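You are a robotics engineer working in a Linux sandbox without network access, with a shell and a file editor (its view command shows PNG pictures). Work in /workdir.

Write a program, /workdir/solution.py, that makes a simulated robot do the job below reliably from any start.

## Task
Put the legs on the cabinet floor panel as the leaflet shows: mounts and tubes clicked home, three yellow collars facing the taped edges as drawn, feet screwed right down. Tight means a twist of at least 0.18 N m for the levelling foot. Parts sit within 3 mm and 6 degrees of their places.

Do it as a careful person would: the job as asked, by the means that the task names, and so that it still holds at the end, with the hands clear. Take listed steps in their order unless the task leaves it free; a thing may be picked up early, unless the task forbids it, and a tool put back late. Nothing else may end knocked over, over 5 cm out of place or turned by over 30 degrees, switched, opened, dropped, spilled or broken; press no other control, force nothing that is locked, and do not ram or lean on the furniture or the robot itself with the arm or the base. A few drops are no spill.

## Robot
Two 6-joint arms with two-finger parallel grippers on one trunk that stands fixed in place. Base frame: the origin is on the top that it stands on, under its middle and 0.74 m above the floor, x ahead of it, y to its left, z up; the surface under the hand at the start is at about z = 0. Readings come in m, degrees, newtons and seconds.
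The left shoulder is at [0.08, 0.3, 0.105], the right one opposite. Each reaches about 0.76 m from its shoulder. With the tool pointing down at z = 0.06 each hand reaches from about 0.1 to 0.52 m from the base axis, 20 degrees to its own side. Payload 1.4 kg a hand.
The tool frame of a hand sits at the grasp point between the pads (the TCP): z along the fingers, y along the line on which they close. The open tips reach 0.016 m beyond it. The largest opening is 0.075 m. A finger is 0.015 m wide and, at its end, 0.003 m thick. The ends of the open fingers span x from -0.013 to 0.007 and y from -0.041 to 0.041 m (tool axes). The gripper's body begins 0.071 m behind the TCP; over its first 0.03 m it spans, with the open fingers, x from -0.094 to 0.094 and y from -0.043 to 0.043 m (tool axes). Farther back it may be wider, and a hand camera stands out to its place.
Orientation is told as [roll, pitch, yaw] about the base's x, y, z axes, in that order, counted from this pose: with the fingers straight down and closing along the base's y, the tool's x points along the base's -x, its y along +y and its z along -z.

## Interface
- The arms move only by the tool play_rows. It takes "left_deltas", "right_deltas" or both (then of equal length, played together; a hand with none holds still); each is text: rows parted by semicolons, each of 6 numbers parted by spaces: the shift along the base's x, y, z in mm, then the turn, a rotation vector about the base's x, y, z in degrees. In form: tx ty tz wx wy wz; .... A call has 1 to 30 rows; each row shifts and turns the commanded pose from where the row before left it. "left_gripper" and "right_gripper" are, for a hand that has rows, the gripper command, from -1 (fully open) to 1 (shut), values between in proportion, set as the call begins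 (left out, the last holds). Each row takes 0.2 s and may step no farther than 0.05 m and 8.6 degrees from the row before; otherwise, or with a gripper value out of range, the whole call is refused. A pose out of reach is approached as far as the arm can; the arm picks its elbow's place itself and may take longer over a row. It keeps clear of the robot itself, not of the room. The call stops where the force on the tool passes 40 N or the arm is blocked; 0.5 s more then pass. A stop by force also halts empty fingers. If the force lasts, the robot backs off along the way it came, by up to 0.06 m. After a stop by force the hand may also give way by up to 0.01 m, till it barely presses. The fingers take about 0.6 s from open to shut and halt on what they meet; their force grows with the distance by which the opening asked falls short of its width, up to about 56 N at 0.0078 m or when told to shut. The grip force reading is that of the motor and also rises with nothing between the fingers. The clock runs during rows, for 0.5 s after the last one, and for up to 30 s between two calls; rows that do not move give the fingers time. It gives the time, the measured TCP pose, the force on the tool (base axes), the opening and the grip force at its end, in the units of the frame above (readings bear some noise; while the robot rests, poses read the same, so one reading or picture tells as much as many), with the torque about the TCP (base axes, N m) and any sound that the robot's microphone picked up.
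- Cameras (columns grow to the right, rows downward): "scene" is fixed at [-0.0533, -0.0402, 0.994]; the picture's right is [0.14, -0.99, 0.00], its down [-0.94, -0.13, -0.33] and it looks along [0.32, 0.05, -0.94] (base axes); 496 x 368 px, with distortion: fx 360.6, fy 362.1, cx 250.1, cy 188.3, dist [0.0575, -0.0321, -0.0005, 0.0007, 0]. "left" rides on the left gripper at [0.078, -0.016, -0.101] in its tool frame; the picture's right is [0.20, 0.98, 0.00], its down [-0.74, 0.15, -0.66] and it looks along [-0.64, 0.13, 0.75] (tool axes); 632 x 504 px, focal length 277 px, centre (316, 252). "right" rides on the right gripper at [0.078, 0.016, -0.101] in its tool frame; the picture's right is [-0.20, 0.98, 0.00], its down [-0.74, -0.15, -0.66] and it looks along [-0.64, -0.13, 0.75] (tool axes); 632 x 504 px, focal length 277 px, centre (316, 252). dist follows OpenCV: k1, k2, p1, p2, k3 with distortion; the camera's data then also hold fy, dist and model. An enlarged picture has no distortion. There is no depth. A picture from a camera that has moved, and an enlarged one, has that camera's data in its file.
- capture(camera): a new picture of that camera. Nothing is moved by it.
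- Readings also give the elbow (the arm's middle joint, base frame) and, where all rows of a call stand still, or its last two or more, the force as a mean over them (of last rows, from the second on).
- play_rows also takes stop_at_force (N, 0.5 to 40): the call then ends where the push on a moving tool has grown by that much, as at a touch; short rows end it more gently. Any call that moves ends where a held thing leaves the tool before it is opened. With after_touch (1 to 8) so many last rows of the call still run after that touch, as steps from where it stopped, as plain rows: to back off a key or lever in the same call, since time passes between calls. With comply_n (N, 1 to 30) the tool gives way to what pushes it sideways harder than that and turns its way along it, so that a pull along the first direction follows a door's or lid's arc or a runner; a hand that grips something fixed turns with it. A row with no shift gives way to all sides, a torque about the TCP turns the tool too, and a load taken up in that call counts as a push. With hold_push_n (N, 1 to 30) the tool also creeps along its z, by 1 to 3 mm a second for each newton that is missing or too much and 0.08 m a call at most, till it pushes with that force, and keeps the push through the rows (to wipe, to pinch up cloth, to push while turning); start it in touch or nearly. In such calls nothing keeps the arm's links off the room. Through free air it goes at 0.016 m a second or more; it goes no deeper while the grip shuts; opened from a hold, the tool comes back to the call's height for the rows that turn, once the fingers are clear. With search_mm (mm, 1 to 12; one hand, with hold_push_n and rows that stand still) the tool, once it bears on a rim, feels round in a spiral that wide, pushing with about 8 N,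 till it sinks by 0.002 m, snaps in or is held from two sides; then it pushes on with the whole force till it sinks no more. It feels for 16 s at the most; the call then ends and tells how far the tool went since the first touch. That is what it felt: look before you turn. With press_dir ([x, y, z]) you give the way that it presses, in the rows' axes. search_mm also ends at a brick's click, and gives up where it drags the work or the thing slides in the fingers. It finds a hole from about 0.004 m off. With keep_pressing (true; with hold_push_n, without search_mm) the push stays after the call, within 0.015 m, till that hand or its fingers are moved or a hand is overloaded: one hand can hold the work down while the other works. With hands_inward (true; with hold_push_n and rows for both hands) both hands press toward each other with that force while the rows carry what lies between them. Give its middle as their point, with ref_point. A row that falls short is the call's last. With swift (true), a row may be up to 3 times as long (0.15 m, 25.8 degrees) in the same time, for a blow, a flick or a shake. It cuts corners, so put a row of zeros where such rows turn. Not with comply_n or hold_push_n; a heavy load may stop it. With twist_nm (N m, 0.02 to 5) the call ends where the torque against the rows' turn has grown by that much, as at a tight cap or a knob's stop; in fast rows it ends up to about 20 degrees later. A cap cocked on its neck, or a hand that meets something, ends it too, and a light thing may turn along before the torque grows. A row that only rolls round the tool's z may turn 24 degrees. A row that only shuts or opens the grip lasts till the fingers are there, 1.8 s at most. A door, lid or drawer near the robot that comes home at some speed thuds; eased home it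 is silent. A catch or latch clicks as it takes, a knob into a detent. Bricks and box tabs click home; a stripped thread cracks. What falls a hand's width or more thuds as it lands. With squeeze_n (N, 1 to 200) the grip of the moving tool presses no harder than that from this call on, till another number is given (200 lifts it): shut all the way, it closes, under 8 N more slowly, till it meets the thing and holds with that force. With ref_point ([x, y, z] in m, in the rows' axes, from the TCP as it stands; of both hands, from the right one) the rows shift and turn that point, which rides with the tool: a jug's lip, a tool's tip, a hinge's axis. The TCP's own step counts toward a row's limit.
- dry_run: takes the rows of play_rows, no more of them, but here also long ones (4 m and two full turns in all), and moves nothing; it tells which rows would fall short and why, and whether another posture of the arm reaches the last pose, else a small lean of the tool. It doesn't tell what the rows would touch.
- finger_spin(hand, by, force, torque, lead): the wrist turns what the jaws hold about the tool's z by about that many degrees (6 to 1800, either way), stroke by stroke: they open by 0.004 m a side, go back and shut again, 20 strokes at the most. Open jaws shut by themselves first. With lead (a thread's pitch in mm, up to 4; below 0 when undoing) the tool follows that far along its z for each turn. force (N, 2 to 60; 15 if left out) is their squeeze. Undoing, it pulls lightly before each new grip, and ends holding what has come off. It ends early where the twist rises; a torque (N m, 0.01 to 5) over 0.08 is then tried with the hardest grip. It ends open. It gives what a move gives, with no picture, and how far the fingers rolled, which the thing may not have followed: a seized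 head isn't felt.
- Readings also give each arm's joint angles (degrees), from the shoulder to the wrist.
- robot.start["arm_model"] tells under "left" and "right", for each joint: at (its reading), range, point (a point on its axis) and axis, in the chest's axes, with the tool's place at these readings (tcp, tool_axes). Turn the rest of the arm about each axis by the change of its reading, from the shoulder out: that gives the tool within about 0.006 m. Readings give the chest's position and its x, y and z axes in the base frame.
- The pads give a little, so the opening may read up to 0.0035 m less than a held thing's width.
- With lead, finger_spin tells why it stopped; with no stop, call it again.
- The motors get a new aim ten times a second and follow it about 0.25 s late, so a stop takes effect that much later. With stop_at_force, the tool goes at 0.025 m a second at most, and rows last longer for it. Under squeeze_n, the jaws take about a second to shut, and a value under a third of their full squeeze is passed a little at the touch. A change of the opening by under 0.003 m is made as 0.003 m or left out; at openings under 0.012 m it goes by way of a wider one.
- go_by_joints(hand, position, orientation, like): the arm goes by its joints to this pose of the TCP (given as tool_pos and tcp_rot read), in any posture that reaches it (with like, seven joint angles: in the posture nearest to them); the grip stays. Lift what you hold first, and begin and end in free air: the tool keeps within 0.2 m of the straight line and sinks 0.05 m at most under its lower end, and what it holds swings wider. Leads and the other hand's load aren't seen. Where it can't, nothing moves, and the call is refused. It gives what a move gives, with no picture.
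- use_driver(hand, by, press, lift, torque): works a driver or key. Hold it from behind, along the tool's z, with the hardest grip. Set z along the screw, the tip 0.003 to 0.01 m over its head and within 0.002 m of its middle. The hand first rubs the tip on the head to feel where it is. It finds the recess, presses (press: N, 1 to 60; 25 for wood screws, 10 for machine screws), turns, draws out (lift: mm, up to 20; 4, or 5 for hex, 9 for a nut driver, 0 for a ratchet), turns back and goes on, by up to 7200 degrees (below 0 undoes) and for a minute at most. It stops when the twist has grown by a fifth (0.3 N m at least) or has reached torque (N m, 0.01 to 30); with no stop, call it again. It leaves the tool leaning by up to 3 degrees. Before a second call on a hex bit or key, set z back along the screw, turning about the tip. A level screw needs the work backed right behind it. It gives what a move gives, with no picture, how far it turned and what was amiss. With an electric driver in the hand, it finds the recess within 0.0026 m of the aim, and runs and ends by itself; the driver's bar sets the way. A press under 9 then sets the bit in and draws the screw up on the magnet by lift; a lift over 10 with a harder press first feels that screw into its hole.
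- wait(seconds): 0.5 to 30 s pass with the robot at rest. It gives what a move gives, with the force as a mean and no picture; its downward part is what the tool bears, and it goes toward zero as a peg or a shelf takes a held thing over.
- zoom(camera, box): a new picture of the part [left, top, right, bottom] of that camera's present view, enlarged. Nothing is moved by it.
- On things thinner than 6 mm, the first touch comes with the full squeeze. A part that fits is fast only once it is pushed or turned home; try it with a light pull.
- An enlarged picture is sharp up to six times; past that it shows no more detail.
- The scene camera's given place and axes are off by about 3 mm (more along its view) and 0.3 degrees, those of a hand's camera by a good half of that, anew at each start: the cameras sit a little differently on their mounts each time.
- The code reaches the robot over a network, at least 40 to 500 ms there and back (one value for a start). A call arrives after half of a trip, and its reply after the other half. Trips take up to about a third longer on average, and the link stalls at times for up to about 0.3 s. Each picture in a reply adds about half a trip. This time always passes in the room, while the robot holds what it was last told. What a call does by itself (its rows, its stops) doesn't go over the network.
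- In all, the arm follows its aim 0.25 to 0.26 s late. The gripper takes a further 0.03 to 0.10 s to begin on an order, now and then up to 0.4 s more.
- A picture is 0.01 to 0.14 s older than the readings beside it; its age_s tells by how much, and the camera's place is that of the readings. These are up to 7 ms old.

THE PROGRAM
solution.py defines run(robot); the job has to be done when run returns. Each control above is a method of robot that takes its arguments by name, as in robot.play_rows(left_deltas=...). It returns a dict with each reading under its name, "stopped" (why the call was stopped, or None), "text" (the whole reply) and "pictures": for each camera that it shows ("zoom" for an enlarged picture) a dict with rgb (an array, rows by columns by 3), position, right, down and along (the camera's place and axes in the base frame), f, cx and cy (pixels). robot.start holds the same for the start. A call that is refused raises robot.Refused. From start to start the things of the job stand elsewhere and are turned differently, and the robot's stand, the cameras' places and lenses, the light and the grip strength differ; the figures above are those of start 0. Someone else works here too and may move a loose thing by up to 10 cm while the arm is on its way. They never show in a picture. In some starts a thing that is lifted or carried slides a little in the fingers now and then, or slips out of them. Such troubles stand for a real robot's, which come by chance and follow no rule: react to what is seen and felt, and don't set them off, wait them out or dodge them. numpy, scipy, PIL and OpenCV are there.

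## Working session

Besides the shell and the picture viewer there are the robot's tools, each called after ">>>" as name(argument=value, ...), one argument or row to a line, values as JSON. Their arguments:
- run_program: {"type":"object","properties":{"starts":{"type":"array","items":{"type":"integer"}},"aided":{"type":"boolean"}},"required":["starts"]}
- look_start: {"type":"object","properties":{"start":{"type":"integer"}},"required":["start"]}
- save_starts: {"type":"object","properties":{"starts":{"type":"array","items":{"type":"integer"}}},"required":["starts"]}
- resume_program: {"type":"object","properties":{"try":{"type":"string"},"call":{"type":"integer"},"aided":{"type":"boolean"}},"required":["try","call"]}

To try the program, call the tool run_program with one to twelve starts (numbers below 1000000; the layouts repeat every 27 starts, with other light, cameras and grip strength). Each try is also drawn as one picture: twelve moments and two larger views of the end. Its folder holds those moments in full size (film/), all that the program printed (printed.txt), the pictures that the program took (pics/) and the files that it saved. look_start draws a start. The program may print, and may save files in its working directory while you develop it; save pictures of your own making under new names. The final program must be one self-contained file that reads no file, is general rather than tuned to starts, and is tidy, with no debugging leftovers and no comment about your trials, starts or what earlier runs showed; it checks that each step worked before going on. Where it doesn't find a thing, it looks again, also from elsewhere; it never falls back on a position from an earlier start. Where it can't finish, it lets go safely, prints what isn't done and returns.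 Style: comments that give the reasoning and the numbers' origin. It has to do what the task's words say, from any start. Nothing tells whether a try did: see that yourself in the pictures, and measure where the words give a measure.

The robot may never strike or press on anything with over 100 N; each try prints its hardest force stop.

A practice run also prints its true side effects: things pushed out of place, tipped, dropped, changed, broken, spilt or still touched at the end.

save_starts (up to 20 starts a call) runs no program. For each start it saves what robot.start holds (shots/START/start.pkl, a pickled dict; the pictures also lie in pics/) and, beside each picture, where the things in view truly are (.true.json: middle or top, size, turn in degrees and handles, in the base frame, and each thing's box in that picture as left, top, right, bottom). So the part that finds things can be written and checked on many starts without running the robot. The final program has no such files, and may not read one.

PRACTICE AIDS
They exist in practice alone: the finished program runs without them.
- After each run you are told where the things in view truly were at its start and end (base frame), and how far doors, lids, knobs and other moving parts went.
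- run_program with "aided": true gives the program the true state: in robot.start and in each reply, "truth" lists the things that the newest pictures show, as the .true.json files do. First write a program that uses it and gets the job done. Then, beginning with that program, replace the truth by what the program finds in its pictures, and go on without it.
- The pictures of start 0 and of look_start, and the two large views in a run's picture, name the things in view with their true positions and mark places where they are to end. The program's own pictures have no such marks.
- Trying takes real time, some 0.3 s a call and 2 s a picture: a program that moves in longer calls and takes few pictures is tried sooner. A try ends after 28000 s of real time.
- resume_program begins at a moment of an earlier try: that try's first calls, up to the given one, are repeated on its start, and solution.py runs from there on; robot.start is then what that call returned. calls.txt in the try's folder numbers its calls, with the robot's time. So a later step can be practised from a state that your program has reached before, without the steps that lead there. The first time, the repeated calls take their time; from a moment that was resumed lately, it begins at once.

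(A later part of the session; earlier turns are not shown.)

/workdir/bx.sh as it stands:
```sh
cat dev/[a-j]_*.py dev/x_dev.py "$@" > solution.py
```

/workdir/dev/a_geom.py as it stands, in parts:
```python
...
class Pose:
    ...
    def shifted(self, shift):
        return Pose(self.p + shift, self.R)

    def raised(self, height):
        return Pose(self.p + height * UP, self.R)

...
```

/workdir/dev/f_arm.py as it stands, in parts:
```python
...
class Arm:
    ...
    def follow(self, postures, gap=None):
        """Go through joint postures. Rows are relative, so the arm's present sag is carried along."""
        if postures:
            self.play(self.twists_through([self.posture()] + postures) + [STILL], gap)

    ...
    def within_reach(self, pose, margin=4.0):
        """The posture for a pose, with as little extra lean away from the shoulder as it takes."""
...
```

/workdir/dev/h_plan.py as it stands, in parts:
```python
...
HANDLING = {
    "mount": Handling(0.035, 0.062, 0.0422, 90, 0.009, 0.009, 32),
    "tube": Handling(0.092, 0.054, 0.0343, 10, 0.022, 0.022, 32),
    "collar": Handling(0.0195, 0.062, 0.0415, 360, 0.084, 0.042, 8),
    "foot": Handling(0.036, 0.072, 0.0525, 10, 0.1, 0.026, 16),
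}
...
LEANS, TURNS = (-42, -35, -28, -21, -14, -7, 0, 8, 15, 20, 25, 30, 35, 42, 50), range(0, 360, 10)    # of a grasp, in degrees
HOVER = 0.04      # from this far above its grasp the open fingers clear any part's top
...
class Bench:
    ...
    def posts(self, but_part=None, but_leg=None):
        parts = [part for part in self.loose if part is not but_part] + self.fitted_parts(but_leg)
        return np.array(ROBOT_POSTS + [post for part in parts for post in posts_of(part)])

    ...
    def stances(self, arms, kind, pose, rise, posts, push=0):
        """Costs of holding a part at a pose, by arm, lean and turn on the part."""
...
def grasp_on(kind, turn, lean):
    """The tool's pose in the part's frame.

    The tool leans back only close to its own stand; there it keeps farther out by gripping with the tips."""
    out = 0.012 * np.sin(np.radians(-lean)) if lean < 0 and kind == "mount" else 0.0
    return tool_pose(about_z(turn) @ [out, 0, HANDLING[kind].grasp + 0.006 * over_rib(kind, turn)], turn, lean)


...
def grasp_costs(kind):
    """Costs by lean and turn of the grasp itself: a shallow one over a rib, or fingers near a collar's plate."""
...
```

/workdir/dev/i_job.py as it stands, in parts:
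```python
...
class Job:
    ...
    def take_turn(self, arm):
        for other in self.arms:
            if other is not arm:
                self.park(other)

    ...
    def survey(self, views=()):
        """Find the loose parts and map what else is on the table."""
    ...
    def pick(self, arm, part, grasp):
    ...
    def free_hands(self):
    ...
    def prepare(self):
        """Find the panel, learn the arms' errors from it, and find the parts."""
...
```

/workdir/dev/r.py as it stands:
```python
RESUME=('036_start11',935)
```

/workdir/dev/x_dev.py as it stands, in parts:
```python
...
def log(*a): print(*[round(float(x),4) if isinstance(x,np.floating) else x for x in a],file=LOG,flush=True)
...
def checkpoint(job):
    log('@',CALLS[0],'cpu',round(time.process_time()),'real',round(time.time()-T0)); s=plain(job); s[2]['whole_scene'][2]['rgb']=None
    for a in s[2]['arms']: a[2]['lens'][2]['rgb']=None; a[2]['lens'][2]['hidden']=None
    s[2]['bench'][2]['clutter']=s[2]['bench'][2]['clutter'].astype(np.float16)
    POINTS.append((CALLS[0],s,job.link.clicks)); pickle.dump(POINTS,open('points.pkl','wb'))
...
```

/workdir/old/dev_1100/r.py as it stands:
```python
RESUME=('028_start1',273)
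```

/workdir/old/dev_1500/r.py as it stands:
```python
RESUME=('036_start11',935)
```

View /workdir/v/a.png

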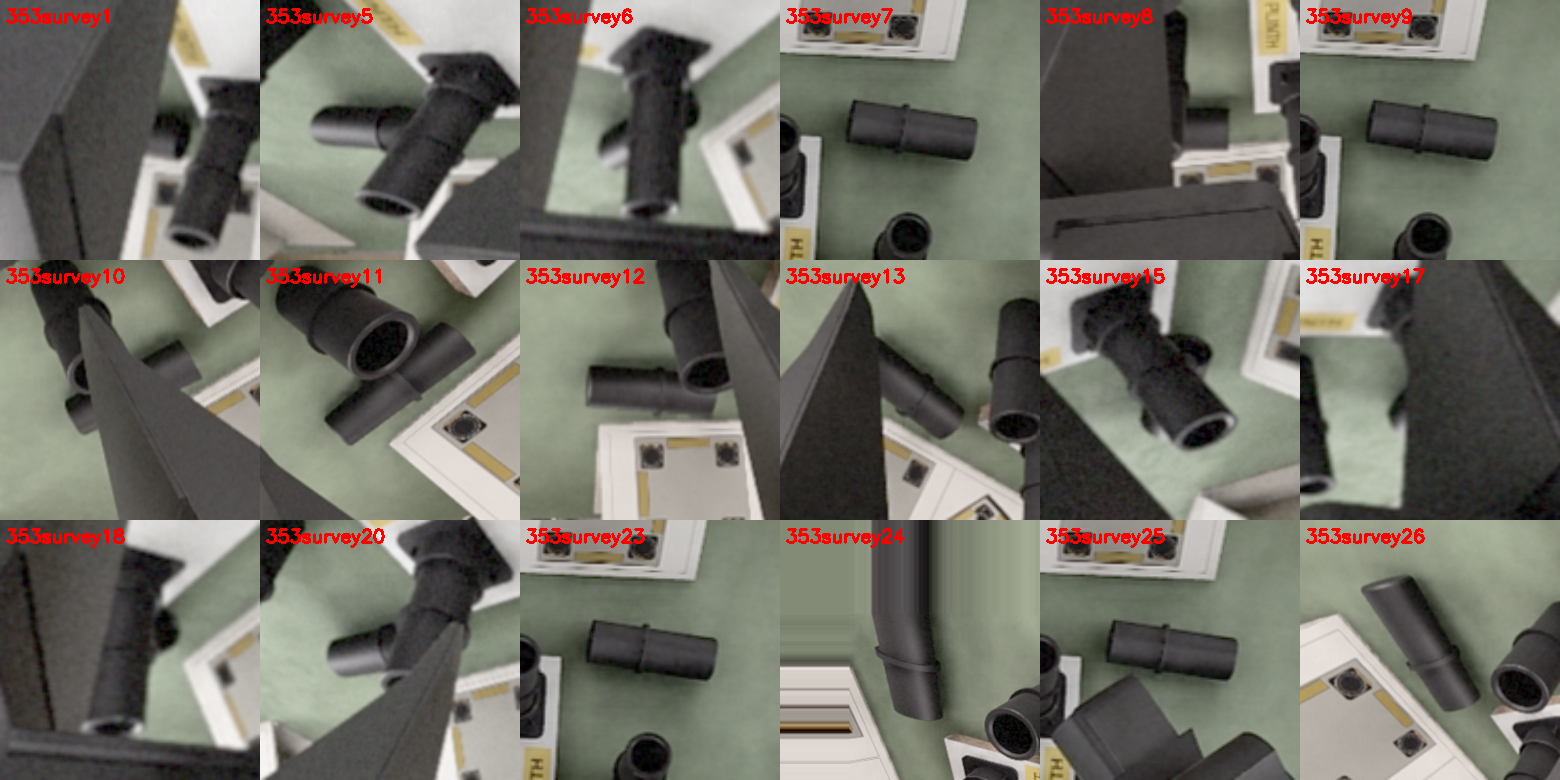

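```bash
cd /workdir && cat dev/d_fit.py
```

```text
OUTLINE_STEP = 0.002


def prism(outline, z0, z1):
    """Corners (m) of an upright convex solid; the arguments are in mm."""
    outline = np.asarray(outline, float)
    return np.vstack([np.c_[outline, np.full(len(outline), z)] for z in (z0, z1)]) / 1000


def circle(radius, x=0.0, y=0.0, start=0.0, end=360.0, count=36):
    angles = np.radians(np.linspace(start, end, count, endpoint=end - start < 360))
    return np.c_[x + radius * np.cos(angles), y + radius * np.sin(angles)]


def rectangle(x0, x1, y0, y1):
    return np.array([[x0, y0], [x1, y0], [x1, y1], [x0, y1]], float)


def lathe(*profile, x=0.0, y=0.0):
    """A convex turned solid from (radius, z) pairs in mm."""
    return np.vstack([np.c_[circle(radius, x, y), np.full(36, z)] for radius, z in profile]) / 1000


def hull_of(pixels):
    """Indices of a point set's outline, clockwise in the picture."""
    return cv2.convexHull(pixels.astype(np.float32), returnPoints=False)[:, 0]


def cover(view, solids, grow=0):
    """Mask of the pixels that convex solids (corners in the base frame) cover."""
    mask = np.zeros(view.rgb.shape[:2], np.uint8)
    for solid in solids:
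        depth = view.depth(solid)
        if depth.max() > 0.02:
            pixels = np.clip(view.project(solid[depth > 0.01]), -20000, 20000)
            cv2.fillConvexPoly(mask, np.round(pixels[hull_of(pixels)] * 8).astype(np.int32), 1, shift=3)
    return cv2.dilate(mask, np.ones((2 * grow + 1,) * 2)) if grow else mask


def outline(view, solids, pose):
    """Points (in the part's frame) along its silhouette, with their outward normals in the picture."""
    points, normals, hulls = [], [], []
    for solid in solids:
        solid = solid[view.depth(pose(solid)) > 0.03]
        if len(solid) < 3:
            continue
        pixels = view.project(pose(solid))
        order = hull_of(pixels)
        corners, pixels = solid[order], pixels[order]
        hulls.append(pixels)
        steps, sides = np.roll(corners, -1, 0) - corners, np.roll(pixels, -1, 0) - pixels
        run = np.r_[0, np.cumsum(np.linalg.norm(sides, axis=1))]
        stride = OUTLINE_STEP * view.scale(pose(corners.mean(0)))
        at = np.arange(stride / 2, run[-1], stride)
        k = np.searchsorted(run, at, side="right") - 1
        length = (run[k + 1] - run[k])[:, None]
        points.append(corners[k] + steps[k] * (at - run[k])[:, None] / length)
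        normals.append(sides[k][:, ::-1] * [1, -1] / length)
    points, normals = np.vstack([np.empty((0, 3))] + points), np.vstack([np.empty((0, 2))] + normals)
    shown = view.inside(view.project(pose(points)), 4)
    points, normals = points[shown], normals[shown]
    # A point is on the silhouette if the spot just outside it belongs to none of the solids.
    beyond, free = view.project(pose(points)) + 1.5 * normals, np.ones(len(points), bool)
    for pixels in hulls:
        outward = (np.roll(pixels, -1, 0) - pixels)[:, ::-1] * [1, -1]
        free &= (beyond @ outward.T > (pixels * outward).sum(1)).any(1)
    return points[free], normals[free]


def sample(image, pixels):
    grid = pixels.astype(np.float32).reshape(-1, pixels.shape[-2], 2)
    return cv2.remap(image, grid, None, cv2.INTER_LINEAR, borderMode=cv2.BORDER_REPLICATE).reshape(pixels.shape[:-1])


def shade(view, colour):
    """A picture in which a thing of this colour is higher than what surrounds it.

    Logarithms make the edges equally strong in light and in shadow."""
    if colour not in view.shades:
        red, green, blue = np.log(cv2.GaussianBlur(view.rgb.astype(np.float32), (0, 0), 0.7) + 8).transpose(2, 0, 1)
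        view.shades[colour] = {"black": -green, "white": (red + blue) / 2, "yellow": red - blue}[colour]
    return view.shades[colour]


def find_edges(view, colour, pixels, normals, reach):
    """Along each normal, the offset (pixels) of the best fall in shade, and the fall's height."""
    offsets = np.arange(-reach - 1.0, reach + 1.5, 0.5)
    line = np.mean([sample(shade(view, colour), (pixels + side * normals[:, ::-1] * [1, -1])[:, None]
                           + offsets[:, None] * normals[:, None]) for side in (-1.5, 0, 1.5)], axis=0)
    # The place is taken from plain brightness: in logarithms it would lean to the dark side.
    fall = line[:, :-4] - line[:, 4:]
    k = (fall * np.exp(-(offsets[2:-2] / (1.5 * reach)) ** 2)).argmax(1)
    rows = np.arange(len(k))[:, None]
    near = np.clip(k[:, None] + np.arange(-2, 7), 0, len(offsets) - 1)
    plain = line[rows, near] if colour == "yellow" else np.exp(line[rows, near] * (-1 if colour == "black" else 1))
    slope = np.abs(np.diff(plain, axis=1)) ** 2 + 1e-9
    middles = (offsets[near[:, 1:]] + offsets[near[:, :-1]]) / 2
    return (slope * middles).sum(1) / slope.sum(1), fall[rows[:, 0], k]


def edge_support(view, colour, pixels, normals, width):
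    """0 to 1 at each pixel: how clearly the shade falls across it along the normal."""
    image = shade(view, colour)
    fall = sample(image, pixels - width * normals) - sample(image, pixels + width * normals)
    return np.clip(fall / 0.35, -0.3, 1.0)


def visible_outlines(view, pieces, pose, hidden):
    """For each (colour, solids) of a thing, the outline that neither the mask nor a later piece hides."""
    found = []
    for colour, solids in pieces[::-1]:
        points, normals = outline(view, solids, pose)
        columns, rows = np.round(view.project(pose(points))).astype(int).T
        good = hidden[rows, columns] == 0
        if good.any():
            found.append((view, colour, points[good], normals[good]))
        if len(pieces) > 1:
            hidden = hidden | cover(view, [pose(solid) for solid in solids], 2)
    return found


def sweep_outline(outlines, pose, twists, width):
    """For each twist of the thing, the number of outline points within width (m) of an edge."""
    turns = Rotation.from_rotvec(twists[:, 3:]).as_matrix() @ pose.R
    score = np.zeros(len(twists))
    for view, colour, points, normals in outlines:
        every = len(points) // 60 + 1
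        moved = points[::every] @ turns.transpose(0, 2, 1) + (pose.p + twists[:, :3])[:, None]
        score += every * edge_support(view, colour, view.project(moved), normals[::every],
                                      max(1.2, width * view.scale(pose.p))).sum(1)
    return score


def fit_outline(views, pieces, pose, freedom, others=(), sweep=(), slack=0.00012):
    """Refine a thing's pose so that its silhouette lies on the pictures' edges.

    freedom: rows of twists (about the thing's origin), each one standard deviation long.
    others: solids that hide the thing or merge with it.
    sweep: rows of freedom to be searched first, over three deviations either way.
    slack: how well (m) the model and the cameras' poses can be expected to agree.
    Returns the pose, the share of the visible silhouette that lies on an edge, and its length (m)."""
    start, x = pose, np.zeros(len(freedom))
    masks = [view.hidden | cover(view, others, int(0.001 * view.scale(pose.p)) + 1) for view in views]

    def outlines_at(where):
        return [found for view, mask in zip(views, masks) for found in visible_outlines(view, pieces, where, mask)]

    if sweep:
        outlines, span, width = outlines_at(pose), 3.0, 0.0025
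        for _ in range(3):
            trials = np.tile(x, (9 ** len(sweep), 1))
            trials[:, list(sweep)] += list(itertools.product(np.linspace(-span, span, 9), repeat=len(sweep)))
            score = sweep_outline(outlines, start, trials @ freedom, width) - 0.1 * (trials ** 2).sum(1)
            x, span, width = trials[score.argmax()], span / 3, width / 2
    for reach in (0.003, 0.0015, 0.001, 0.001):
        pose, rows, misses, strong = start.nudged(x @ freedom), [], [], []
        for view, colour, points, normals in outlines_at(pose):
            pixels, scale = view.project(pose(points)), view.scale(pose.p)
            offsets, heights = find_edges(view, colour, pixels, normals, max(2, round((reach + slack) * scale)))
            noise = 0.2 + slack * scale    # pixels
            moves = [view.project(pose.nudged(0.01 * twist)(points)) - pixels for twist in freedom]
            rows.append((np.array(moves) * normals).sum(2).T / 0.01 / noise)
            misses.append(offsets / noise)
            strong.append(np.clip(heights / 0.3, 0, 1) * (heights > 0.08))
        if sum(map(len, rows)) < 12:
            return start, 0.0, 0.0
        rows, misses, strong = np.vstack(rows), np.concatenate(misses), np.concatenate(strong)
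        step = np.zeros(len(x))
        for tolerance in (6.0, 4.0, 2.5, 2.0, 2.0):
            weights = 0.3 * strong / (1 + ((misses - rows @ step) / tolerance) ** 2) ** 2
            step = np.linalg.solve(rows.T * weights @ rows + np.eye(len(x)), rows.T * weights @ misses - x)
        x = x + step
    share = float(np.mean(strong * (np.abs(misses - rows @ step) < 2.5)))
    return start.nudged(x @ freedom), share, len(rows) * OUTLINE_STEP


def freedom_about(pose, frame, shifts, turns):
    """Twists of a thing that may shift (mm) along and turn (degrees) about a frame's axes."""
    rows = [np.r_[axis * size / 1000, 0, 0, 0] for axis, size in zip(frame.R.T, shifts)]
    for axis, size in zip(frame.R.T, turns):
        turn = axis * np.radians(size)
        rows.append(np.r_[np.cross(turn, pose.p - frame.p), turn])
    return np.array(rows)
```

```bash
cd /workdir && cat > dev/e13.py <<'E'

def drop(job,part,height,rng):
    b=job.bench; b.worked_out.clear()
    c=b.stances(job.arms,part.kind,part.pose,HOVER,b.posts(part))+grasp_costs(part.kind)
    c=c+rng.random(c.shape)*1.0
    a,l,k=np.unravel_index(c.argmin(),c.shape)
    if c.min()>4: return False
    arm=job.arms[a]; job.take_turn(arm); job.pick(arm,part,grasp_on(part.kind,TURNS[k],LEANS[l]))
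    P=arm.pose; qs=[arm.within_reach(P.raised(h)) for h in np.arange(.02,height+.061,.02)]
    arm.follow(qs[:-3]); arm.part=None; b.loose.remove(part)
    side=np.r_[rng.normal(0,.004,2),0]
    arm.follow([arm.within_reach(P.raised(height+h).shifted(side*i)) for i,h in enumerate((.01,.03,.06),1)],HANDLING[part.kind].opening)
    log('DROP',part.kind,height,1000*P.p); return True
def resumed(job): pass
def plain_run(robot):
    job=Job(robot); job.prepare(); rng=np.random.default_rng(int(1e5*job.bench.panel.p[0]))
    for kind,n in (('mount',3),('collar',3),('foot',3),('tube',2)):
        for part in [p for p in job.bench.loose if p.kind==kind]:
            try:
                if n and drop(job,part,rng.choice([.04,.06,.08,.1,.14]),rng): n-=1
            except Trouble as t:
                log('TROUBLE',t); job.free_hands()
    job.free_hands(); checkpoint(job)
    views=[]
    globals()['find_parts']=lambda *a:[]
    job.survey()
    for t in robot.zoom(camera='scene',box=[0,0,496,368])['truth']: log('T',t)
E
sh bx.sh dev/e13.py
```

```text
(no output)
```

>>> run_program(
  starts=[2,3,5,7,9,18],
  aided=true,
)

```text
start 2: the program ran to its end; ended at 434 s after 304 calls; force stops 0; side effects: none; picture: runs/047_start2/film.png
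truly, at the start (base frame, m): cabinet floor panel middle [0.313, 0.137, 0.009], turned -85.0 degrees; plinth collar middle [0.38, 0.326, 0.012], turned -85.0 degrees; plinth collar middle [0.446, 0.436, 0.012], turned -106.0 degrees; plinth collar middle [0.469, 0.329, 0.012], turned 12.0 degrees; leg mount middle [0.183, 0.347, 0.018], turned -62.0 degrees; leg tube middle [0.378, -0.046, 0.052], turned -93.0 degrees; levelling foot middle [0.189, -0.058, 0.021], turned -99.0 degrees; leg mount middle [0.167, 0.442, 0.018], turned -120.0 degrees; leg tube middle [0.381, -0.109, 0.052], turned -101.0 degrees; levelling foot middle [0.089, -0.098, 0.021], turned -60.0 degrees; leg mount middle [0.293, 0.349, 0.018], turned -93.0 degrees; leg tube middle [0.471, -0.049, 0.052], turned -119.0 degrees; levelling foot middle [0.289, -0.061, 0.021], turned -89.0 degrees; leg mount middle [0.305, 0.437, 0.018], turned -73.0 degrees; leg tube middle [0.549, -0.047, 0.052], turned -52.0 degrees; levelling foot middle [0.25, -0.162, 0.021], turned -111.0 degrees
truly, at the end (base frame, m):

start 3: the program ran to its end; ended at 393 s after 278 calls; force stops 0; side effects: none; picture: runs/047_start3/film.png
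truly, at the start (base frame, m): cabinet floor panel middle [0.35, 0.036, 0.009], turned -88.0 degrees; plinth collar middle [0.412, 0.243, 0.012], turned -76.0 degrees; plinth collar middle [0.437, 0.351, 0.012], turned -120.0 degrees; plinth collar middle [0.492, 0.231, 0.012], turned 3.0 degrees; leg mount middle [0.123, 0.195, 0.018], turned -97.0 degrees; leg tube middle [0.383, -0.159, 0.052], turned -81.0 degrees; levelling foot middle [0.122, -0.12, 0.021], turned -70.0 degrees; leg mount middle [0.21, 0.281, 0.018], turned -106.0 degrees; leg tube middle [0.393, -0.256, 0.052], turned -94.0 degrees; levelling foot middle [0.206, -0.229, 0.021], turned -105.0 degrees; leg mount middle [0.311, 0.243, 0.018], turned -82.0 degrees; leg tube middle [0.469, -0.145, 0.052], turned -106.0 degrees; levelling foot middle [0.306, -0.164, 0.021], turned -90.0 degrees; leg mount middle [0.319, 0.326, 0.018], turned -83.0 degrees; leg tube middle [0.497, -0.229, 0.052], turned -75.0 degrees; levelling foot middle [0.305, -0.257, 0.021], turned -87.0 degrees
truly, at the end (base frame, m): cabinet floor panel middle [0.35, 0.036, 0.009], turned -88.0 degrees; plinth collar middle [0.416, 0.246, 0.012], turned -73.0 degrees; plinth collar middle [0.46, 0.363, 0.024], turned -162.0 degrees; plinth collar middle [0.484, 0.233, 0.012], turned 29.0 degrees; leg mount middle [0.123, 0.195, 0.018], turned -97.0 degrees; leg tube middle [0.441, -0.128, 0.027], turned -32.0 degrees; levelling foot middle [0.184, -0.058, 0.021], turned -61.0 degrees; leg mount middle [0.19, 0.273, 0.018], turned -112.0 degrees; leg tube middle [0.393, -0.256, 0.052], turned -94.0 degrees; levelling foot middle [0.208, -0.228, 0.021], turned -105.0 degrees; leg mount middle [0.253, 0.266, 0.027],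 turned -28.0 degrees; leg tube middle [0.482, -0.175, 0.052], turned -91.0 degrees; levelling foot middle [0.304, -0.166, 0.021], turned -91.0 degrees; leg mount middle [0.301, 0.325, 0.018], turned -73.0 degrees; leg tube middle [0.497, -0.228, 0.052], turned -75.0 degrees; levelling foot middle [0.305, -0.257, 0.021], turned -87.0 degrees

start 5: the program ran to its end; ended at 437 s after 273 calls; force stops 0; side effects: none; picture: runs/047_start5/film.png
truly, at the start (base frame, m): cabinet floor panel middle [0.328, 0.134, 0.009], turned -87.0 degrees; plinth collar middle [0.396, 0.338, 0.012], turned -83.0 degrees; plinth collar middle [0.404, 0.451, 0.012], turned -116.0 degrees; plinth collar middle [0.486, 0.338, 0.012], turned -31.0 degrees; leg mount middle [0.179, 0.347, 0.018], turned -104.0 degrees; leg tube middle [0.389, -0.049, 0.052], turned -94.0 degrees; levelling foot middle [0.13, -0.02, 0.021], turned -111.0 degrees; leg mount middle [0.229, 0.444, 0.018], turned -99.0 degrees; leg tube middle [0.389, -0.128, 0.052], turned -87.0 degrees; levelling foot middle [0.209, -0.168, 0.021], turned -94.0 degrees; leg mount middle [0.287, 0.355, 0.018], turned -100.0 degrees; leg tube middle [0.459, -0.062, 0.052], turned -90.0 degrees; levelling foot middle [0.291, -0.055, 0.021], turned -86.0 degrees; leg mount middle [0.321, 0.448, 0.018], turned -88.0 degrees; leg tube middle [0.454, -0.126, 0.052], turned -102.0 degrees; levelling foot middle [0.288, -0.137, 0.021], turned -83.0 degrees
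truly, at the end (base frame, m): cabinet floor panel middle [0.328, 0.134, 0.009], turned -87.0 degrees; plinth collar middle [0.397, 0.343, 0.012], turned -83.0 degrees; plinth collar middle [0.412, 0.46, 0.021], turned -54.0 degrees; plinth collar middle [0.503, 0.348, 0.012], turned -26.0 degrees; leg mount middle [0.18, 0.35, 0.018], turned -104.0 degrees; leg tube middle [0.455, -0.032, 0.021], turned -71.0 degrees; levelling foot middle [0.13, -0.019, 0.021], turned -111.0 degrees; leg mount middle [0.216, 0.434, 0.018], turned -98.0 degrees; leg tube middle [0.383, -0.067, 0.021], turned -10.0 degrees; levelling foot middle [0.216, -0.151, 0.02], turned -76.0 degrees; leg mount middle [0.285, 0.356, 0.018], turned -100.0 degrees; leg tube middle [0.462, -0.067, 0.052], turned -90.0 degrees; levelling foot middle [0.291, -0.055, 0.021], turned -86.0 degrees; leg mount middle [0.321, 0.448, 0.018], turned -88.0 degrees; leg tube middle [0.454, -0.126, 0.052], turned -102.0 degrees; levelling foot middle [0.297, -0.154, 0.02], turned -101.0 degrees

start 7: the program ran to its end; ended at 324 s after 216 calls; force stops 0; side effects: none; picture: runs/047_start7/film.png
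truly, at the start (base frame, m): cabinet floor panel middle [0.292, 0.152, 0.009], turned -88.0 degrees; plinth collar middle [0.374, 0.333, 0.012], turned -89.0 degrees; plinth collar middle [0.458, 0.426, 0.012], turned -86.0 degrees; plinth collar middle [0.499, 0.355, 0.012], turned 23.0 degrees; leg mount middle [0.202, 0.34, 0.018], turned -72.0 degrees; leg tube middle [0.476, 0.053, 0.052], turned -86.0 degrees; levelling foot middle [0.104, 0.009, 0.021], turned -88.0 degrees; leg mount middle [0.177, 0.439, 0.018], turned -94.0 degrees; leg tube middle [0.396, -0.117, 0.052], turned -86.0 degrees; levelling foot middle [0.106, -0.088, 0.021], turned -67.0 degrees; leg mount middle [0.3, 0.335, 0.018], turned -95.0 degrees; leg tube middle [0.474, -0.032, 0.052], turned -71.0 degrees; levelling foot middle [0.252, -0.048, 0.021], turned -98.0 degrees; leg mount middle [0.277, 0.449, 0.018], turned -87.0 degrees; leg tube middle [0.485, -0.147, 0.052], turned -101.0 degrees; levelling foot middle [0.307, -0.155, 0.021], turned -95.0 degrees
truly, at the end (base frame, m): cabinet floor panel middle [0.292, 0.152, 0.009], turned -88.0 degrees; plinth collar middle [0.379, 0.334, 0.012], turned -88.0 degrees; plinth collar middle [0.473, 0.427, 0.012], turned -86.0 degrees; plinth collar middle [0.493, 0.362, 0.012], turned 15.0 degrees; leg mount middle [0.202, 0.34, 0.018], turned -72.0 degrees; leg tube middle [0.474, 0.054, 0.052], turned -87.0 degrees; levelling foot middle [0.105, 0.01, 0.021], turned -89.0 degrees; leg tube middle [0.43, -0.016, 0.021], turned -94.0 degrees; levelling foot middle [0.106, -0.088, 0.021], turned -67.0 degrees; leg mount middle [0.294, 0.327, 0.018], turned -101.0 degrees; leg tube middle [0.503, 0.028, 0.02], turned -44.0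 degrees; levelling foot middle [0.254, -0.049, 0.021], turned -98.0 degrees; leg mount middle [0.258, 0.46, 0.018], turned -90.0 degrees; leg tube middle [0.485, -0.147, 0.052], turned -101.0 degrees; levelling foot middle [0.338, -0.119, 0.02], turned 138.0 degrees; cabinet leg leaflet middle [0.646, 0.082, 0.133], turned -85.0 degrees

start 9: the program ran to its end; ended at 452 s after 317 calls; force stops 0; side effects: none; picture: runs/047_start9/film.png
truly, at the start (base frame, m): cabinet floor panel middle [0.365, 0.04, 0.009], turned -85.0 degrees; plinth collar middle [0.424, 0.236, 0.012], turned -78.0 degrees; plinth collar middle [0.468, 0.324, 0.012], turned -104.0 degrees; plinth collar middle [0.49, 0.253, 0.012], turned 0.0 degrees; leg mount middle [0.127, 0.145, 0.018], turned -105.0 degrees; leg tube middle [0.385, -0.159, 0.052], turned -89.0 degrees; levelling foot middle [0.126, -0.141, 0.021], turned -94.0 degrees; leg mount middle [0.208, 0.307, 0.018], turned -127.0 degrees; leg tube middle [0.394, -0.246, 0.052], turned -102.0 degrees; levelling foot middle [0.171, -0.234, 0.021], turned -74.0 degrees; leg mount middle [0.329, 0.243, 0.018], turned -88.0 degrees; leg tube middle [0.465, -0.144, 0.052], turned -86.0 degrees; levelling foot middle [0.302, -0.147, 0.021], turned -90.0 degrees; leg mount middle [0.306, 0.35, 0.018], turned -94.0 degrees; leg tube middle [0.486, -0.219, 0.052], turned -69.0 degrees; levelling foot middle [0.284, -0.231, 0.021], turned -91.0 degrees
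truly, at the end (base frame, m): cabinet floor panel middle [0.365, 0.04, 0.009], turned -85.0 degrees; plinth collar middle [0.469, 0.186, 0.02], turned -30.0 degrees; plinth collar middle [0.416, 0.345, 0.024], turned -153.0 degrees; plinth collar middle [0.496, 0.249, 0.012], turned 48.0 degrees; leg mount middle [0.127, 0.145, 0.018], turned -105.0 degrees; leg tube middle [0.431, -0.217, 0.021], turned 43.0 degrees; levelling foot middle [0.128, -0.14, 0.021], turned -94.0 degrees; leg mount middle [0.23, 0.244, 0.018], turned -107.0 degrees; leg tube middle [0.48, -0.237, 0.052], turned -44.0 degrees; levelling foot middle [0.211, -0.192, 0.021], turned -72.0 degrees; leg mount middle [0.319, 0.254, 0.018], turned -90.0 degrees; leg tube middle [0.465, -0.144, 0.052], turned -84.0 degrees; levelling foot middle [0.301, -0.149, 0.021], turned -90.0 degrees; leg mount middle [0.305, 0.35, 0.018], turned -94.0 degrees; leg tube middle [0.548, -0.241, 0.02], turned -111.0 degrees; levelling foot middle [0.284, -0.231, 0.021], turned -91.0 degrees

start 18: the program ran to its end; ended at 181 s after 96 calls; force stops 0; side effects: legs mount2 is still touched; picture: runs/047_start18/film.png
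truly, at the start (base frame, m): cabinet floor panel middle [0.307, 0.043, 0.009], turned -97.0 degrees; plinth collar middle [0.403, 0.231, 0.012], turned -80.0 degrees; plinth collar middle [0.366, 0.325, 0.012], turned -83.0 degrees; plinth collar middle [0.45, 0.317, 0.012], turned -17.0 degrees; leg mount middle [0.105, 0.137, 0.018], turned -116.0 degrees; leg tube middle [0.38, -0.151, 0.052], turned -81.0 degrees; levelling foot middle [0.21, -0.155, 0.021], turned -85.0 degrees; leg mount middle [0.183, 0.342, 0.018], turned -63.0 degrees; leg tube middle [0.375, -0.215, 0.052], turned -90.0 degrees; levelling foot middle [0.216, -0.232, 0.021], turned -91.0 degrees; leg mount middle [0.32, 0.238, 0.018], turned -84.0 degrees; leg tube middle [0.447, -0.15, 0.052], turned -107.0 degrees; levelling foot middle [0.296, -0.153, 0.021], turned -90.0 degrees; leg mount middle [0.224, 0.245, 0.018], turned -89.0 degrees; leg tube middle [0.446, -0.282, 0.052], turned -94.0 degrees; levelling foot middle [0.309, -0.231, 0.021], turned -94.0 degrees
truly, at the end (base frame, m): cabinet floor panel middle [0.307, 0.043, 0.009], turned -97.0 degrees; plinth collar middle [0.403, 0.231, 0.012], turned -80.0 degrees; plinth collar middle [0.45, 0.317, 0.012], turned -17.0 degrees; leg mount middle [0.105, 0.137, 0.018], turned -116.0 degrees; leg tube middle [0.38, -0.151, 0.052], turned -81.0 degrees; levelling foot middle [0.21, -0.155, 0.021], turned -85.0 degrees; leg mount middle [0.183, 0.342, 0.018], turned -63.0 degrees; leg tube middle [0.375, -0.215, 0.052], turned -90.0 degrees; levelling foot middle [0.216, -0.232, 0.021], turned -91.0 degrees; leg mount middle [0.321, 0.237, 0.018], turned -85.0 degrees; leg tube middle [0.447, -0.15, 0.052], turned -107.0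 degrees; levelling foot middle [0.296, -0.153, 0.021], turned -90.0 degrees; leg mount middle [0.255, 0.294, 0.018], turned -87.0 degrees; leg tube middle [0.446, -0.282, 0.052], turned -94.0 degrees; levelling foot middle [0.309, -0.231, 0.021], turned -94.0 degrees; rail end stop middle [0.235, -0.324, 0.019], turned -90.0 degrees
```

```bash
cd /workdir; ls; wc -l dev/*.py; cat bx.sh rs.sh lg.sh
```

```text
bx.sh
cv.py
dev
ed.py
ld.py
lg.sh
log.txt
lv.py
mont.py
old
pics
plot.py
pops.sh
pv.py
rs.sh
runs
shots
solution.py
start0
t.py
t10.py
t11.py
t12.py
t13.py
t14.py
t15.py
t16.py
t17.py
t18.py
t19.py
t2.py
t20.py
t21.py
t22.py
t23.py
t24.py
t25.py
t26.py
t27.py
t3.py
t4.py
t5.py
t6.py
t7.py
t8.py
t9.py
v
   132 dev/a_geom.py
   133 dev/b_kin.py
    77 dev/c_holes.py
   185 dev/d_fit.py
    42 dev/e0.py
    51 dev/e1.py
    17 dev/e10.py
     5 dev/e11.py
    26 dev/e12.py
    27 dev/e13.py
    37 dev/e2.py
    50 dev/e3.py
    50 dev/e4.py
    61 dev/e5.py
    52 dev/e6.py
    34 dev/e7.py
    12 dev/e8.py
    19 dev/e9.py
    37 dev/e_parts.py
   276 dev/f_arm.py
   212 dev/g_survey.py
   271 dev/h_plan.py
   660 dev/i_job.py
     1 dev/r.py
    66 dev/x_dev.py
  2533 total
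cat dev/[a-j]_*.py dev/x_dev.py "$@" > solution.py
echo "RESUME=('$1',$2)" > dev/r.py; shift; shift; sh bx.sh dev/r.py "$@"
d=$(ls -d runs/* | tail -1); [ -n "$1" ] && d=$(ls -d runs/$1* | tail -1)
grep -v settle $d/log.txt | sed 's/az.lean.roll//; s/  */ /g' | cut -c1-${2:-170}
```

```bash
cd /workdir; cat dev/a_geom.py dev/b_kin.py dev/e_parts.py
```

```text
import collections
import contextlib
import functools
import itertools
import re

import cv2
import numpy as np
from scipy.optimize import least_squares
from scipy.spatial.transform import Rotation

UP = np.array([0.0, 0.0, 1.0])
TOOL_DOWN = np.diag([-1.0, 1.0, -1.0])    # tool axes at roll = pitch = yaw = 0


def rot(vector):
    """Rotation matrix of a rotation vector (radians)."""
    return cv2.Rodrigues(np.asarray(vector, float))[0]


def rotvec(matrix):
    return Rotation.from_matrix(matrix).as_rotvec()


def about_z(degrees):
    return rot([0.0, 0.0, np.radians(degrees)])


def wrap(degrees, period=360.0):
    return (degrees + period / 2) % period - period / 2


def heading(vector):
    return np.degrees(np.arctan2(vector[1], vector[0]))


def norm(vector):
    return float(np.linalg.norm(vector))


def angle_about(axis, a, b):
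    """The turn (radians) about the axis from direction a to direction b."""
    across = [axis[1] * a[2] - axis[2] * a[1], axis[2] * a[0] - axis[0] * a[2], axis[0] * a[1] - axis[1] * a[0]]
    return np.arctan2(b @ across, a @ b - (a @ axis) * (b @ axis))


class Pose:
    """A rigid frame: origin p and axes R (as columns)."""

    def __init__(self, p=(0, 0, 0), R=None):
        self.p = np.array(p, float)
        self.R = np.eye(3) if R is None else np.array(R, float)

    def __mul__(self, other):
        return Pose(self.p + self.R @ other.p, self.R @ other.R)

    def __call__(self, points):
        return np.asarray(points, float) @ self.R.T + self.p

    def inv(self):
        return Pose(-self.R.T @ self.p, self.R.T)

    def shifted(self, shift):
        return Pose(self.p + shift, self.R)

    def raised(self, height):
        return Pose(self.p + height * UP, self.R)

    def nudged(self, twist):
        """Shifted by twist[:3] and turned about its own origin by twist[3:], both in base axes."""
        return Pose(self.p + twist[:3], rot(twist[3:]) @ self.R)

    def twist_to(self, other):
        return np.r_[other.p - self.p, rotvec(other.R @ self.R.T)]

    def turned_about(self, point, turn):
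        return Pose(point + turn @ (self.p - point), turn @ self.R)

    @property
    def yaw(self):
        return heading(self.R[:, 0])

    @property
    def tilt(self):
        return np.degrees(np.arccos(np.clip(self.R[2, 2], -1, 1)))


def flat_pose(x, y, z, yaw=0.0):
    return Pose((x, y, z), about_z(yaw))


def tool_pose(point, azimuth, lean):
    """Fingers leaning from straight down toward the azimuth; the pads stay upright."""
    return Pose(point, about_z(azimuth) @ rot([0.0, -np.radians(lean), 0.0]) @ TOOL_DOWN)


class View:
    """A picture without distortion, with the camera's corrected pose (right, down, along)."""

    def __init__(self, picture, fix=Pose()):
        self.rgb = np.ascontiguousarray(picture["rgb"])
        self.f = float(picture["f"])
        self.centre = np.array([picture["cx"], picture["cy"]], float)
        axes = np.array([picture["right"], picture["down"], picture["along"]], float).T
        self.given = Pose(picture["position"], Rotation.from_matrix(axes).as_matrix())
        self.pose = fix * self.given
        self.size = np.array(self.rgb.shape[1::-1])
        self.shades, self.masks = {}, {}
        self.hidden = np.zeros(self.rgb.shape[:2], np.uint8)    # 1 where the robot is in the way

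    def project(self, points, pose=None):
        pose = pose or self.pose
        local = (np.asarray(points, float) - pose.p) @ pose.R
        return local[..., :2] / np.maximum(local[..., 2:], 1e-3) * self.f + self.centre

    def depth(self, points):
        return (points - self.pose.p) @ self.pose.R[:, 2]

    def scale(self, point):
        """Pixels a metre at a point; nothing of interest is nearer than the fingertips."""
        return self.f / max(self.depth(point), 0.12)

    def rays(self, pixels):
        flat = (np.asarray(pixels, float) - self.centre) / self.f
        return np.concatenate([flat, np.ones(flat.shape[:-1] + (1,))], -1) @ self.pose.R.T

    def on_plane(self, pixels, z):
        rays = self.rays(pixels)
        return self.pose.p + rays * (z - self.pose.p[2]) / np.minimum(rays[..., 2:], -1e-3)

    def inside(self, pixels, border=2):
        return np.all((pixels > border) & (pixels < self.size - 1 - border), axis=-1)


JOINTS = [0, 1, 3, 4, 5, 6]    # the third of the seven readings is a joint that this arm lacks


class Kinematics:
    """The nominal arm of robot.start["arm_model"] and its errors, learnt from pictures."""

    # Errors: 6 joint offsets, 4 sags (rad per N m, joints 2 to 5), 6 backlashes, the arm's
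    # stand (shift, tilt) and the camera's seat (shift, turn). Means and spreads are those of
    # hand-camera measurements of this arm; the seat's are the ones that the manual gives.
    ERROR_MEAN = np.r_[np.zeros(6), np.radians([0.04, 0.08, 0.24, 0.28]),
                       np.radians([-0.13, -0.01, -0.01, 0, -0.06, -0.04]),
                       0, 0, 0, 0, np.radians(-0.9), 0, np.zeros(6)]
    ERROR_SPREAD = np.r_[np.radians([1.0, 0.7, 0.7, 2.0, 2.0, 3.0]), np.radians([0.03, 0.06, 0.08, 0.2]),
                         np.radians([0.03] * 6), 0.02, 0.012, 0.005, np.radians([0.4, 0.4, 0.6]),
                         [0.002] * 3, np.radians([0.17] * 3)]

    def __init__(self, model, chest):
        self.q0 = np.radians(model["at"])[JOINTS]
        self.limits = np.radians(model["range"])[JOINTS]
        self.points = np.array(model["point"])[JOINTS] + chest
        self.axes = np.array(model["axis"])[JOINTS]
        self.axes /= np.linalg.norm(self.axes, axis=1)[:, None]
        axes = Rotation.from_matrix(np.array(model["tool_axes"]).T).as_matrix()
        self.home = Pose(np.array(model["tcp"]) + chest, axes)
        self.base = self.points[0]
        self.cross = self.points[5] + self.axes[5] * ((self.points[4] - self.points[5]) @ self.axes[5])
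        self.errors = self.ERROR_MEAN.copy()
        self.jaws = Pose()    # the middle between the pads lies up to 2.5 mm beside the TCP that is read

    def forward(self, q):
        """The tool's pose, and each joint's axis and a point on it."""
        R, t = np.eye(3), np.zeros(3)
        axes, points = np.empty((6, 3)), np.empty((6, 3))
        for i in range(6):
            axes[i], points[i] = R @ self.axes[i], R @ self.points[i] + t
            R = R @ rot(self.axes[i] * (q[i] - self.q0[i]))
            t = points[i] - R @ self.points[i]
        return Pose(R @ self.home.p + t, R @ self.home.R), axes, points

    def inverse(self, pose):
        """Joint angles for a pose as the motors read it (elbow up), or None.

        Joints 2 to 4 are parallel, and the last two axes meet in the arm's plane."""
        (spin, pitch, _, _, swing, roll), (_, shoulder, elbow, wrist, _, _) = self.axes, self.points
        target = (pose * self.home.inv())(self.cross)
        d1 = angle_about(spin, self.cross - self.base, target - self.base)
        back = rot(-spin * d1)
        turn = back @ pose.R @ self.home.R.T
        d234 = angle_about(pitch, roll, turn @ roll)
        tipped = rot(pitch * d234)
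        d5 = angle_about(swing, roll, tipped.T @ turn @ roll)
        d6 = angle_about(roll, swing, rot(-swing * d5) @ tipped.T @ turn @ swing)
        span = self.base + back @ (target - self.base) - tipped @ (self.cross - wrist) - shoulder
        upper, fore = elbow - shoulder, wrist - elbow
        cosine = (span @ span - upper @ upper - fore @ fore) / (2 * norm(upper) * norm(fore))
        if abs(cosine) > 1:
            return None
        d3 = np.arccos(cosine) - angle_about(pitch, upper, fore)
        d2 = angle_about(pitch, upper + rot(pitch * d3) @ fore, span)
        return self.q0 + wrap(np.array([d1, d2, d3, d234 - d2 - d3, d5, d6]), 2 * np.pi)

    def jacobian(self, q):
        tool, axes, points = self.forward(q)
        return np.vstack([np.cross(axes, tool.p - points).T, axes.T])

    def margin(self, q):
        """Degrees to the nearest joint limit."""
        if q is None:
            return -np.inf
        return np.degrees(min((q - self.limits[:, 0]).min(), (self.limits[:, 1] - q).min()))

    def gravity_torques(self, q):
        """From rough link masses (kg); only the shape matters, the sag factors are fitted."""
        tool, axes, at = self.forward(q)
        centres = np.array([(at[1] + at[2]) / 2, (at[2] + at[3]) / 2, (at[3] + at[4]) / 2, at[5],
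                            tool.p - 0.11 * tool.R[:, 2]])
        weights = 9.81 * np.array([1.4, 1.0, 0.45, 0.4, 0.6])
        torques = np.zeros(6)
        for i in range(1, 6):
            moment = weights[i - 1:] @ (centres[i - 1:] - at[i])
            torques[i] = axes[i, 1] * moment[0] - axes[i, 0] * moment[1]
        return torques

    def correction(self, q, direction, errors=None, torques=None):
        """The motion that takes the tool from where it is read to where it is."""
        e = self.errors if errors is None else errors
        torques = self.gravity_torques(q) if torques is None else torques
        bend = e[:6] + e[10:16] * direction
        bend[1:5] += e[6:10] * torques[1:5]
        stand = Pose().turned_about(self.base, rot(e[19:22])).shifted(e[16:19])
        return stand * self.forward(q + bend)[0] * self.forward(q)[0].inv()

    def camera_seat(self, errors=None):
        e = self.errors if errors is None else errors
        return Pose(e[22:25], rot(e[25:28]))

    def solve(self, pose):
        """Joint readings at which the tool truly has this pose, or None."""
        pose = pose * self.jaws.inv()
        q = self.inverse(pose)
        for _ in range(2):
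            if q is not None:
                q = self.inverse(self.correction(q, 0.0).inv() * pose)
        return q

    def true_pose(self, q):
        return self.correction(q, 0.0) * self.forward(q)[0] * self.jaws

    def calibrate(self, shots):
        """Fit the errors to shots: (q, direction, given camera pose, seen pose, its weights).

        Returns each shot's misfit in standard deviations."""
        torques = [self.gravity_torques(shot[0]) for shot in shots]

        def misfit(x):
            e = self.ERROR_MEAN + x * self.ERROR_SPREAD
            seat = self.camera_seat(e)
            return np.concatenate([weights @ seen.twist_to(self.correction(q, direction, e, torque) * given * seat)
                                   for (q, direction, given, seen, weights), torque in zip(shots, torques)])

        x, trust = (self.errors - self.ERROR_MEAN) / self.ERROR_SPREAD, np.ones(6 * len(shots))
        for _ in range(3):
            misses = misfit(x)
            rows = np.array([misfit(x + 0.01 * unit) - misses for unit in np.eye(len(x))]).T / 0.01
            for _ in range(4):    # a shot that disagrees with the others loses its weight
                step = np.linalg.solve(rows.T * trust @ rows + np.eye(len(x)), -rows.T * trust @ misses - x)
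                sizes = np.sqrt(((misses + rows @ step).reshape(-1, 6) ** 2).mean(axis=1))
                trust = np.repeat(1 / (1 + (sizes / 2) ** 2), 6)
            x = x + step
        self.errors = self.ERROR_MEAN + x * self.ERROR_SPREAD
        return sizes


# Each part's origin is on its axis, in the face that it stands on; sizes in mm, measured in
# close pictures. A collar's plate looks along its -x.
def rounded_square(half, radius):
    inner = half - radius
    return np.vstack([circle(radius, inner * np.sign(np.cos(np.radians(a + 45))),
                             inner * np.sign(np.sin(np.radians(a + 45))), a, a + 90, 6) for a in (0, 90, 180, 270)])


COLLAR_PLATE = prism(rectangle(-31.1, -27.5, -20, 20), 0, 24)
SHAPES = {
    "mount": [np.vstack([prism(rounded_square(29, 7), 9.4, 12.5), prism(rounded_square(28.5, 7), 9, 13)]),
              lathe((22.5, 13), (22.5, 34.4), (21.9, 35))]
    + [lathe((2.8, 0), (3.8, 1.5), (3.8, 9), x=1000 * x, y=1000 * y) for x, y, _ in PEG_PLACES],
    "tube": [lathe((17, 0), (18, 1), (18, 103.4), (17.4, 104)), lathe((20.5, 57), (21, 57.5), (21, 61.5), (20.5, 62))],
    "collar": [prism(np.vstack([circle(22.3, 0, 0, a, a + 23.7, 4), circle(18.6, 0, 0, a, a + 23.7, 2)]), 0, 14.7)
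               for a in 37.8 + 23.7 * np.arange(12)]
    + [COLLAR_PLATE, prism(rectangle(-27.5, -21.3, -4, 4), 0, 14.7)],
    "foot": [lathe((25.7, 27), (26.7, 28), (26.7, 38.8), (25.7, 41)), lathe((11.3, 0), (13, 2), (13, 27))],
}
TUBE_NECK = lathe((17.5, 77), (17.5, 104))    # what stands out of a collar and hides its far side
HEIGHTS = {"mount": 0.035, "tube": 0.104, "collar": 0.024, "foot": 0.041}
COLOURS = {"mount": "black", "tube": "black", "collar": "yellow", "foot": "black"}
PANEL_SHAPE = prism(rectangle(-133, 133, -132, 132), -18, 0)
PANEL_FACE = np.linspace(PANEL_SHAPE[4:], np.roll(PANEL_SHAPE[4:], 1, 0), 12, endpoint=False).reshape(-1, 3)
# Cuts through a finger at the tool's z: its span in x and its thickness (mm), measured from the other hand's camera.
FINGER_CUTS = np.array([(-72, -90, 10, 30), (-56, -90, 10, 30), (-30, -42, 9, 12), (16, -6, 6, 3)])


def hand_solids(gap):
    """Fingers and body in the tool's frame."""
    solids = [prism(rectangle(-92, 10, -43, 43), -101, -71)]
    for side in (1, -1):
        rings = [prism(rectangle(x0, x1, side * 500 * gap, side * (500 * gap + thick)), z, z)[:4] for z, x0, x1, thick in FINGER_CUTS]
        solids += [np.vstack(pair) for pair in zip(rings, rings[1:])]
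    return solids
```

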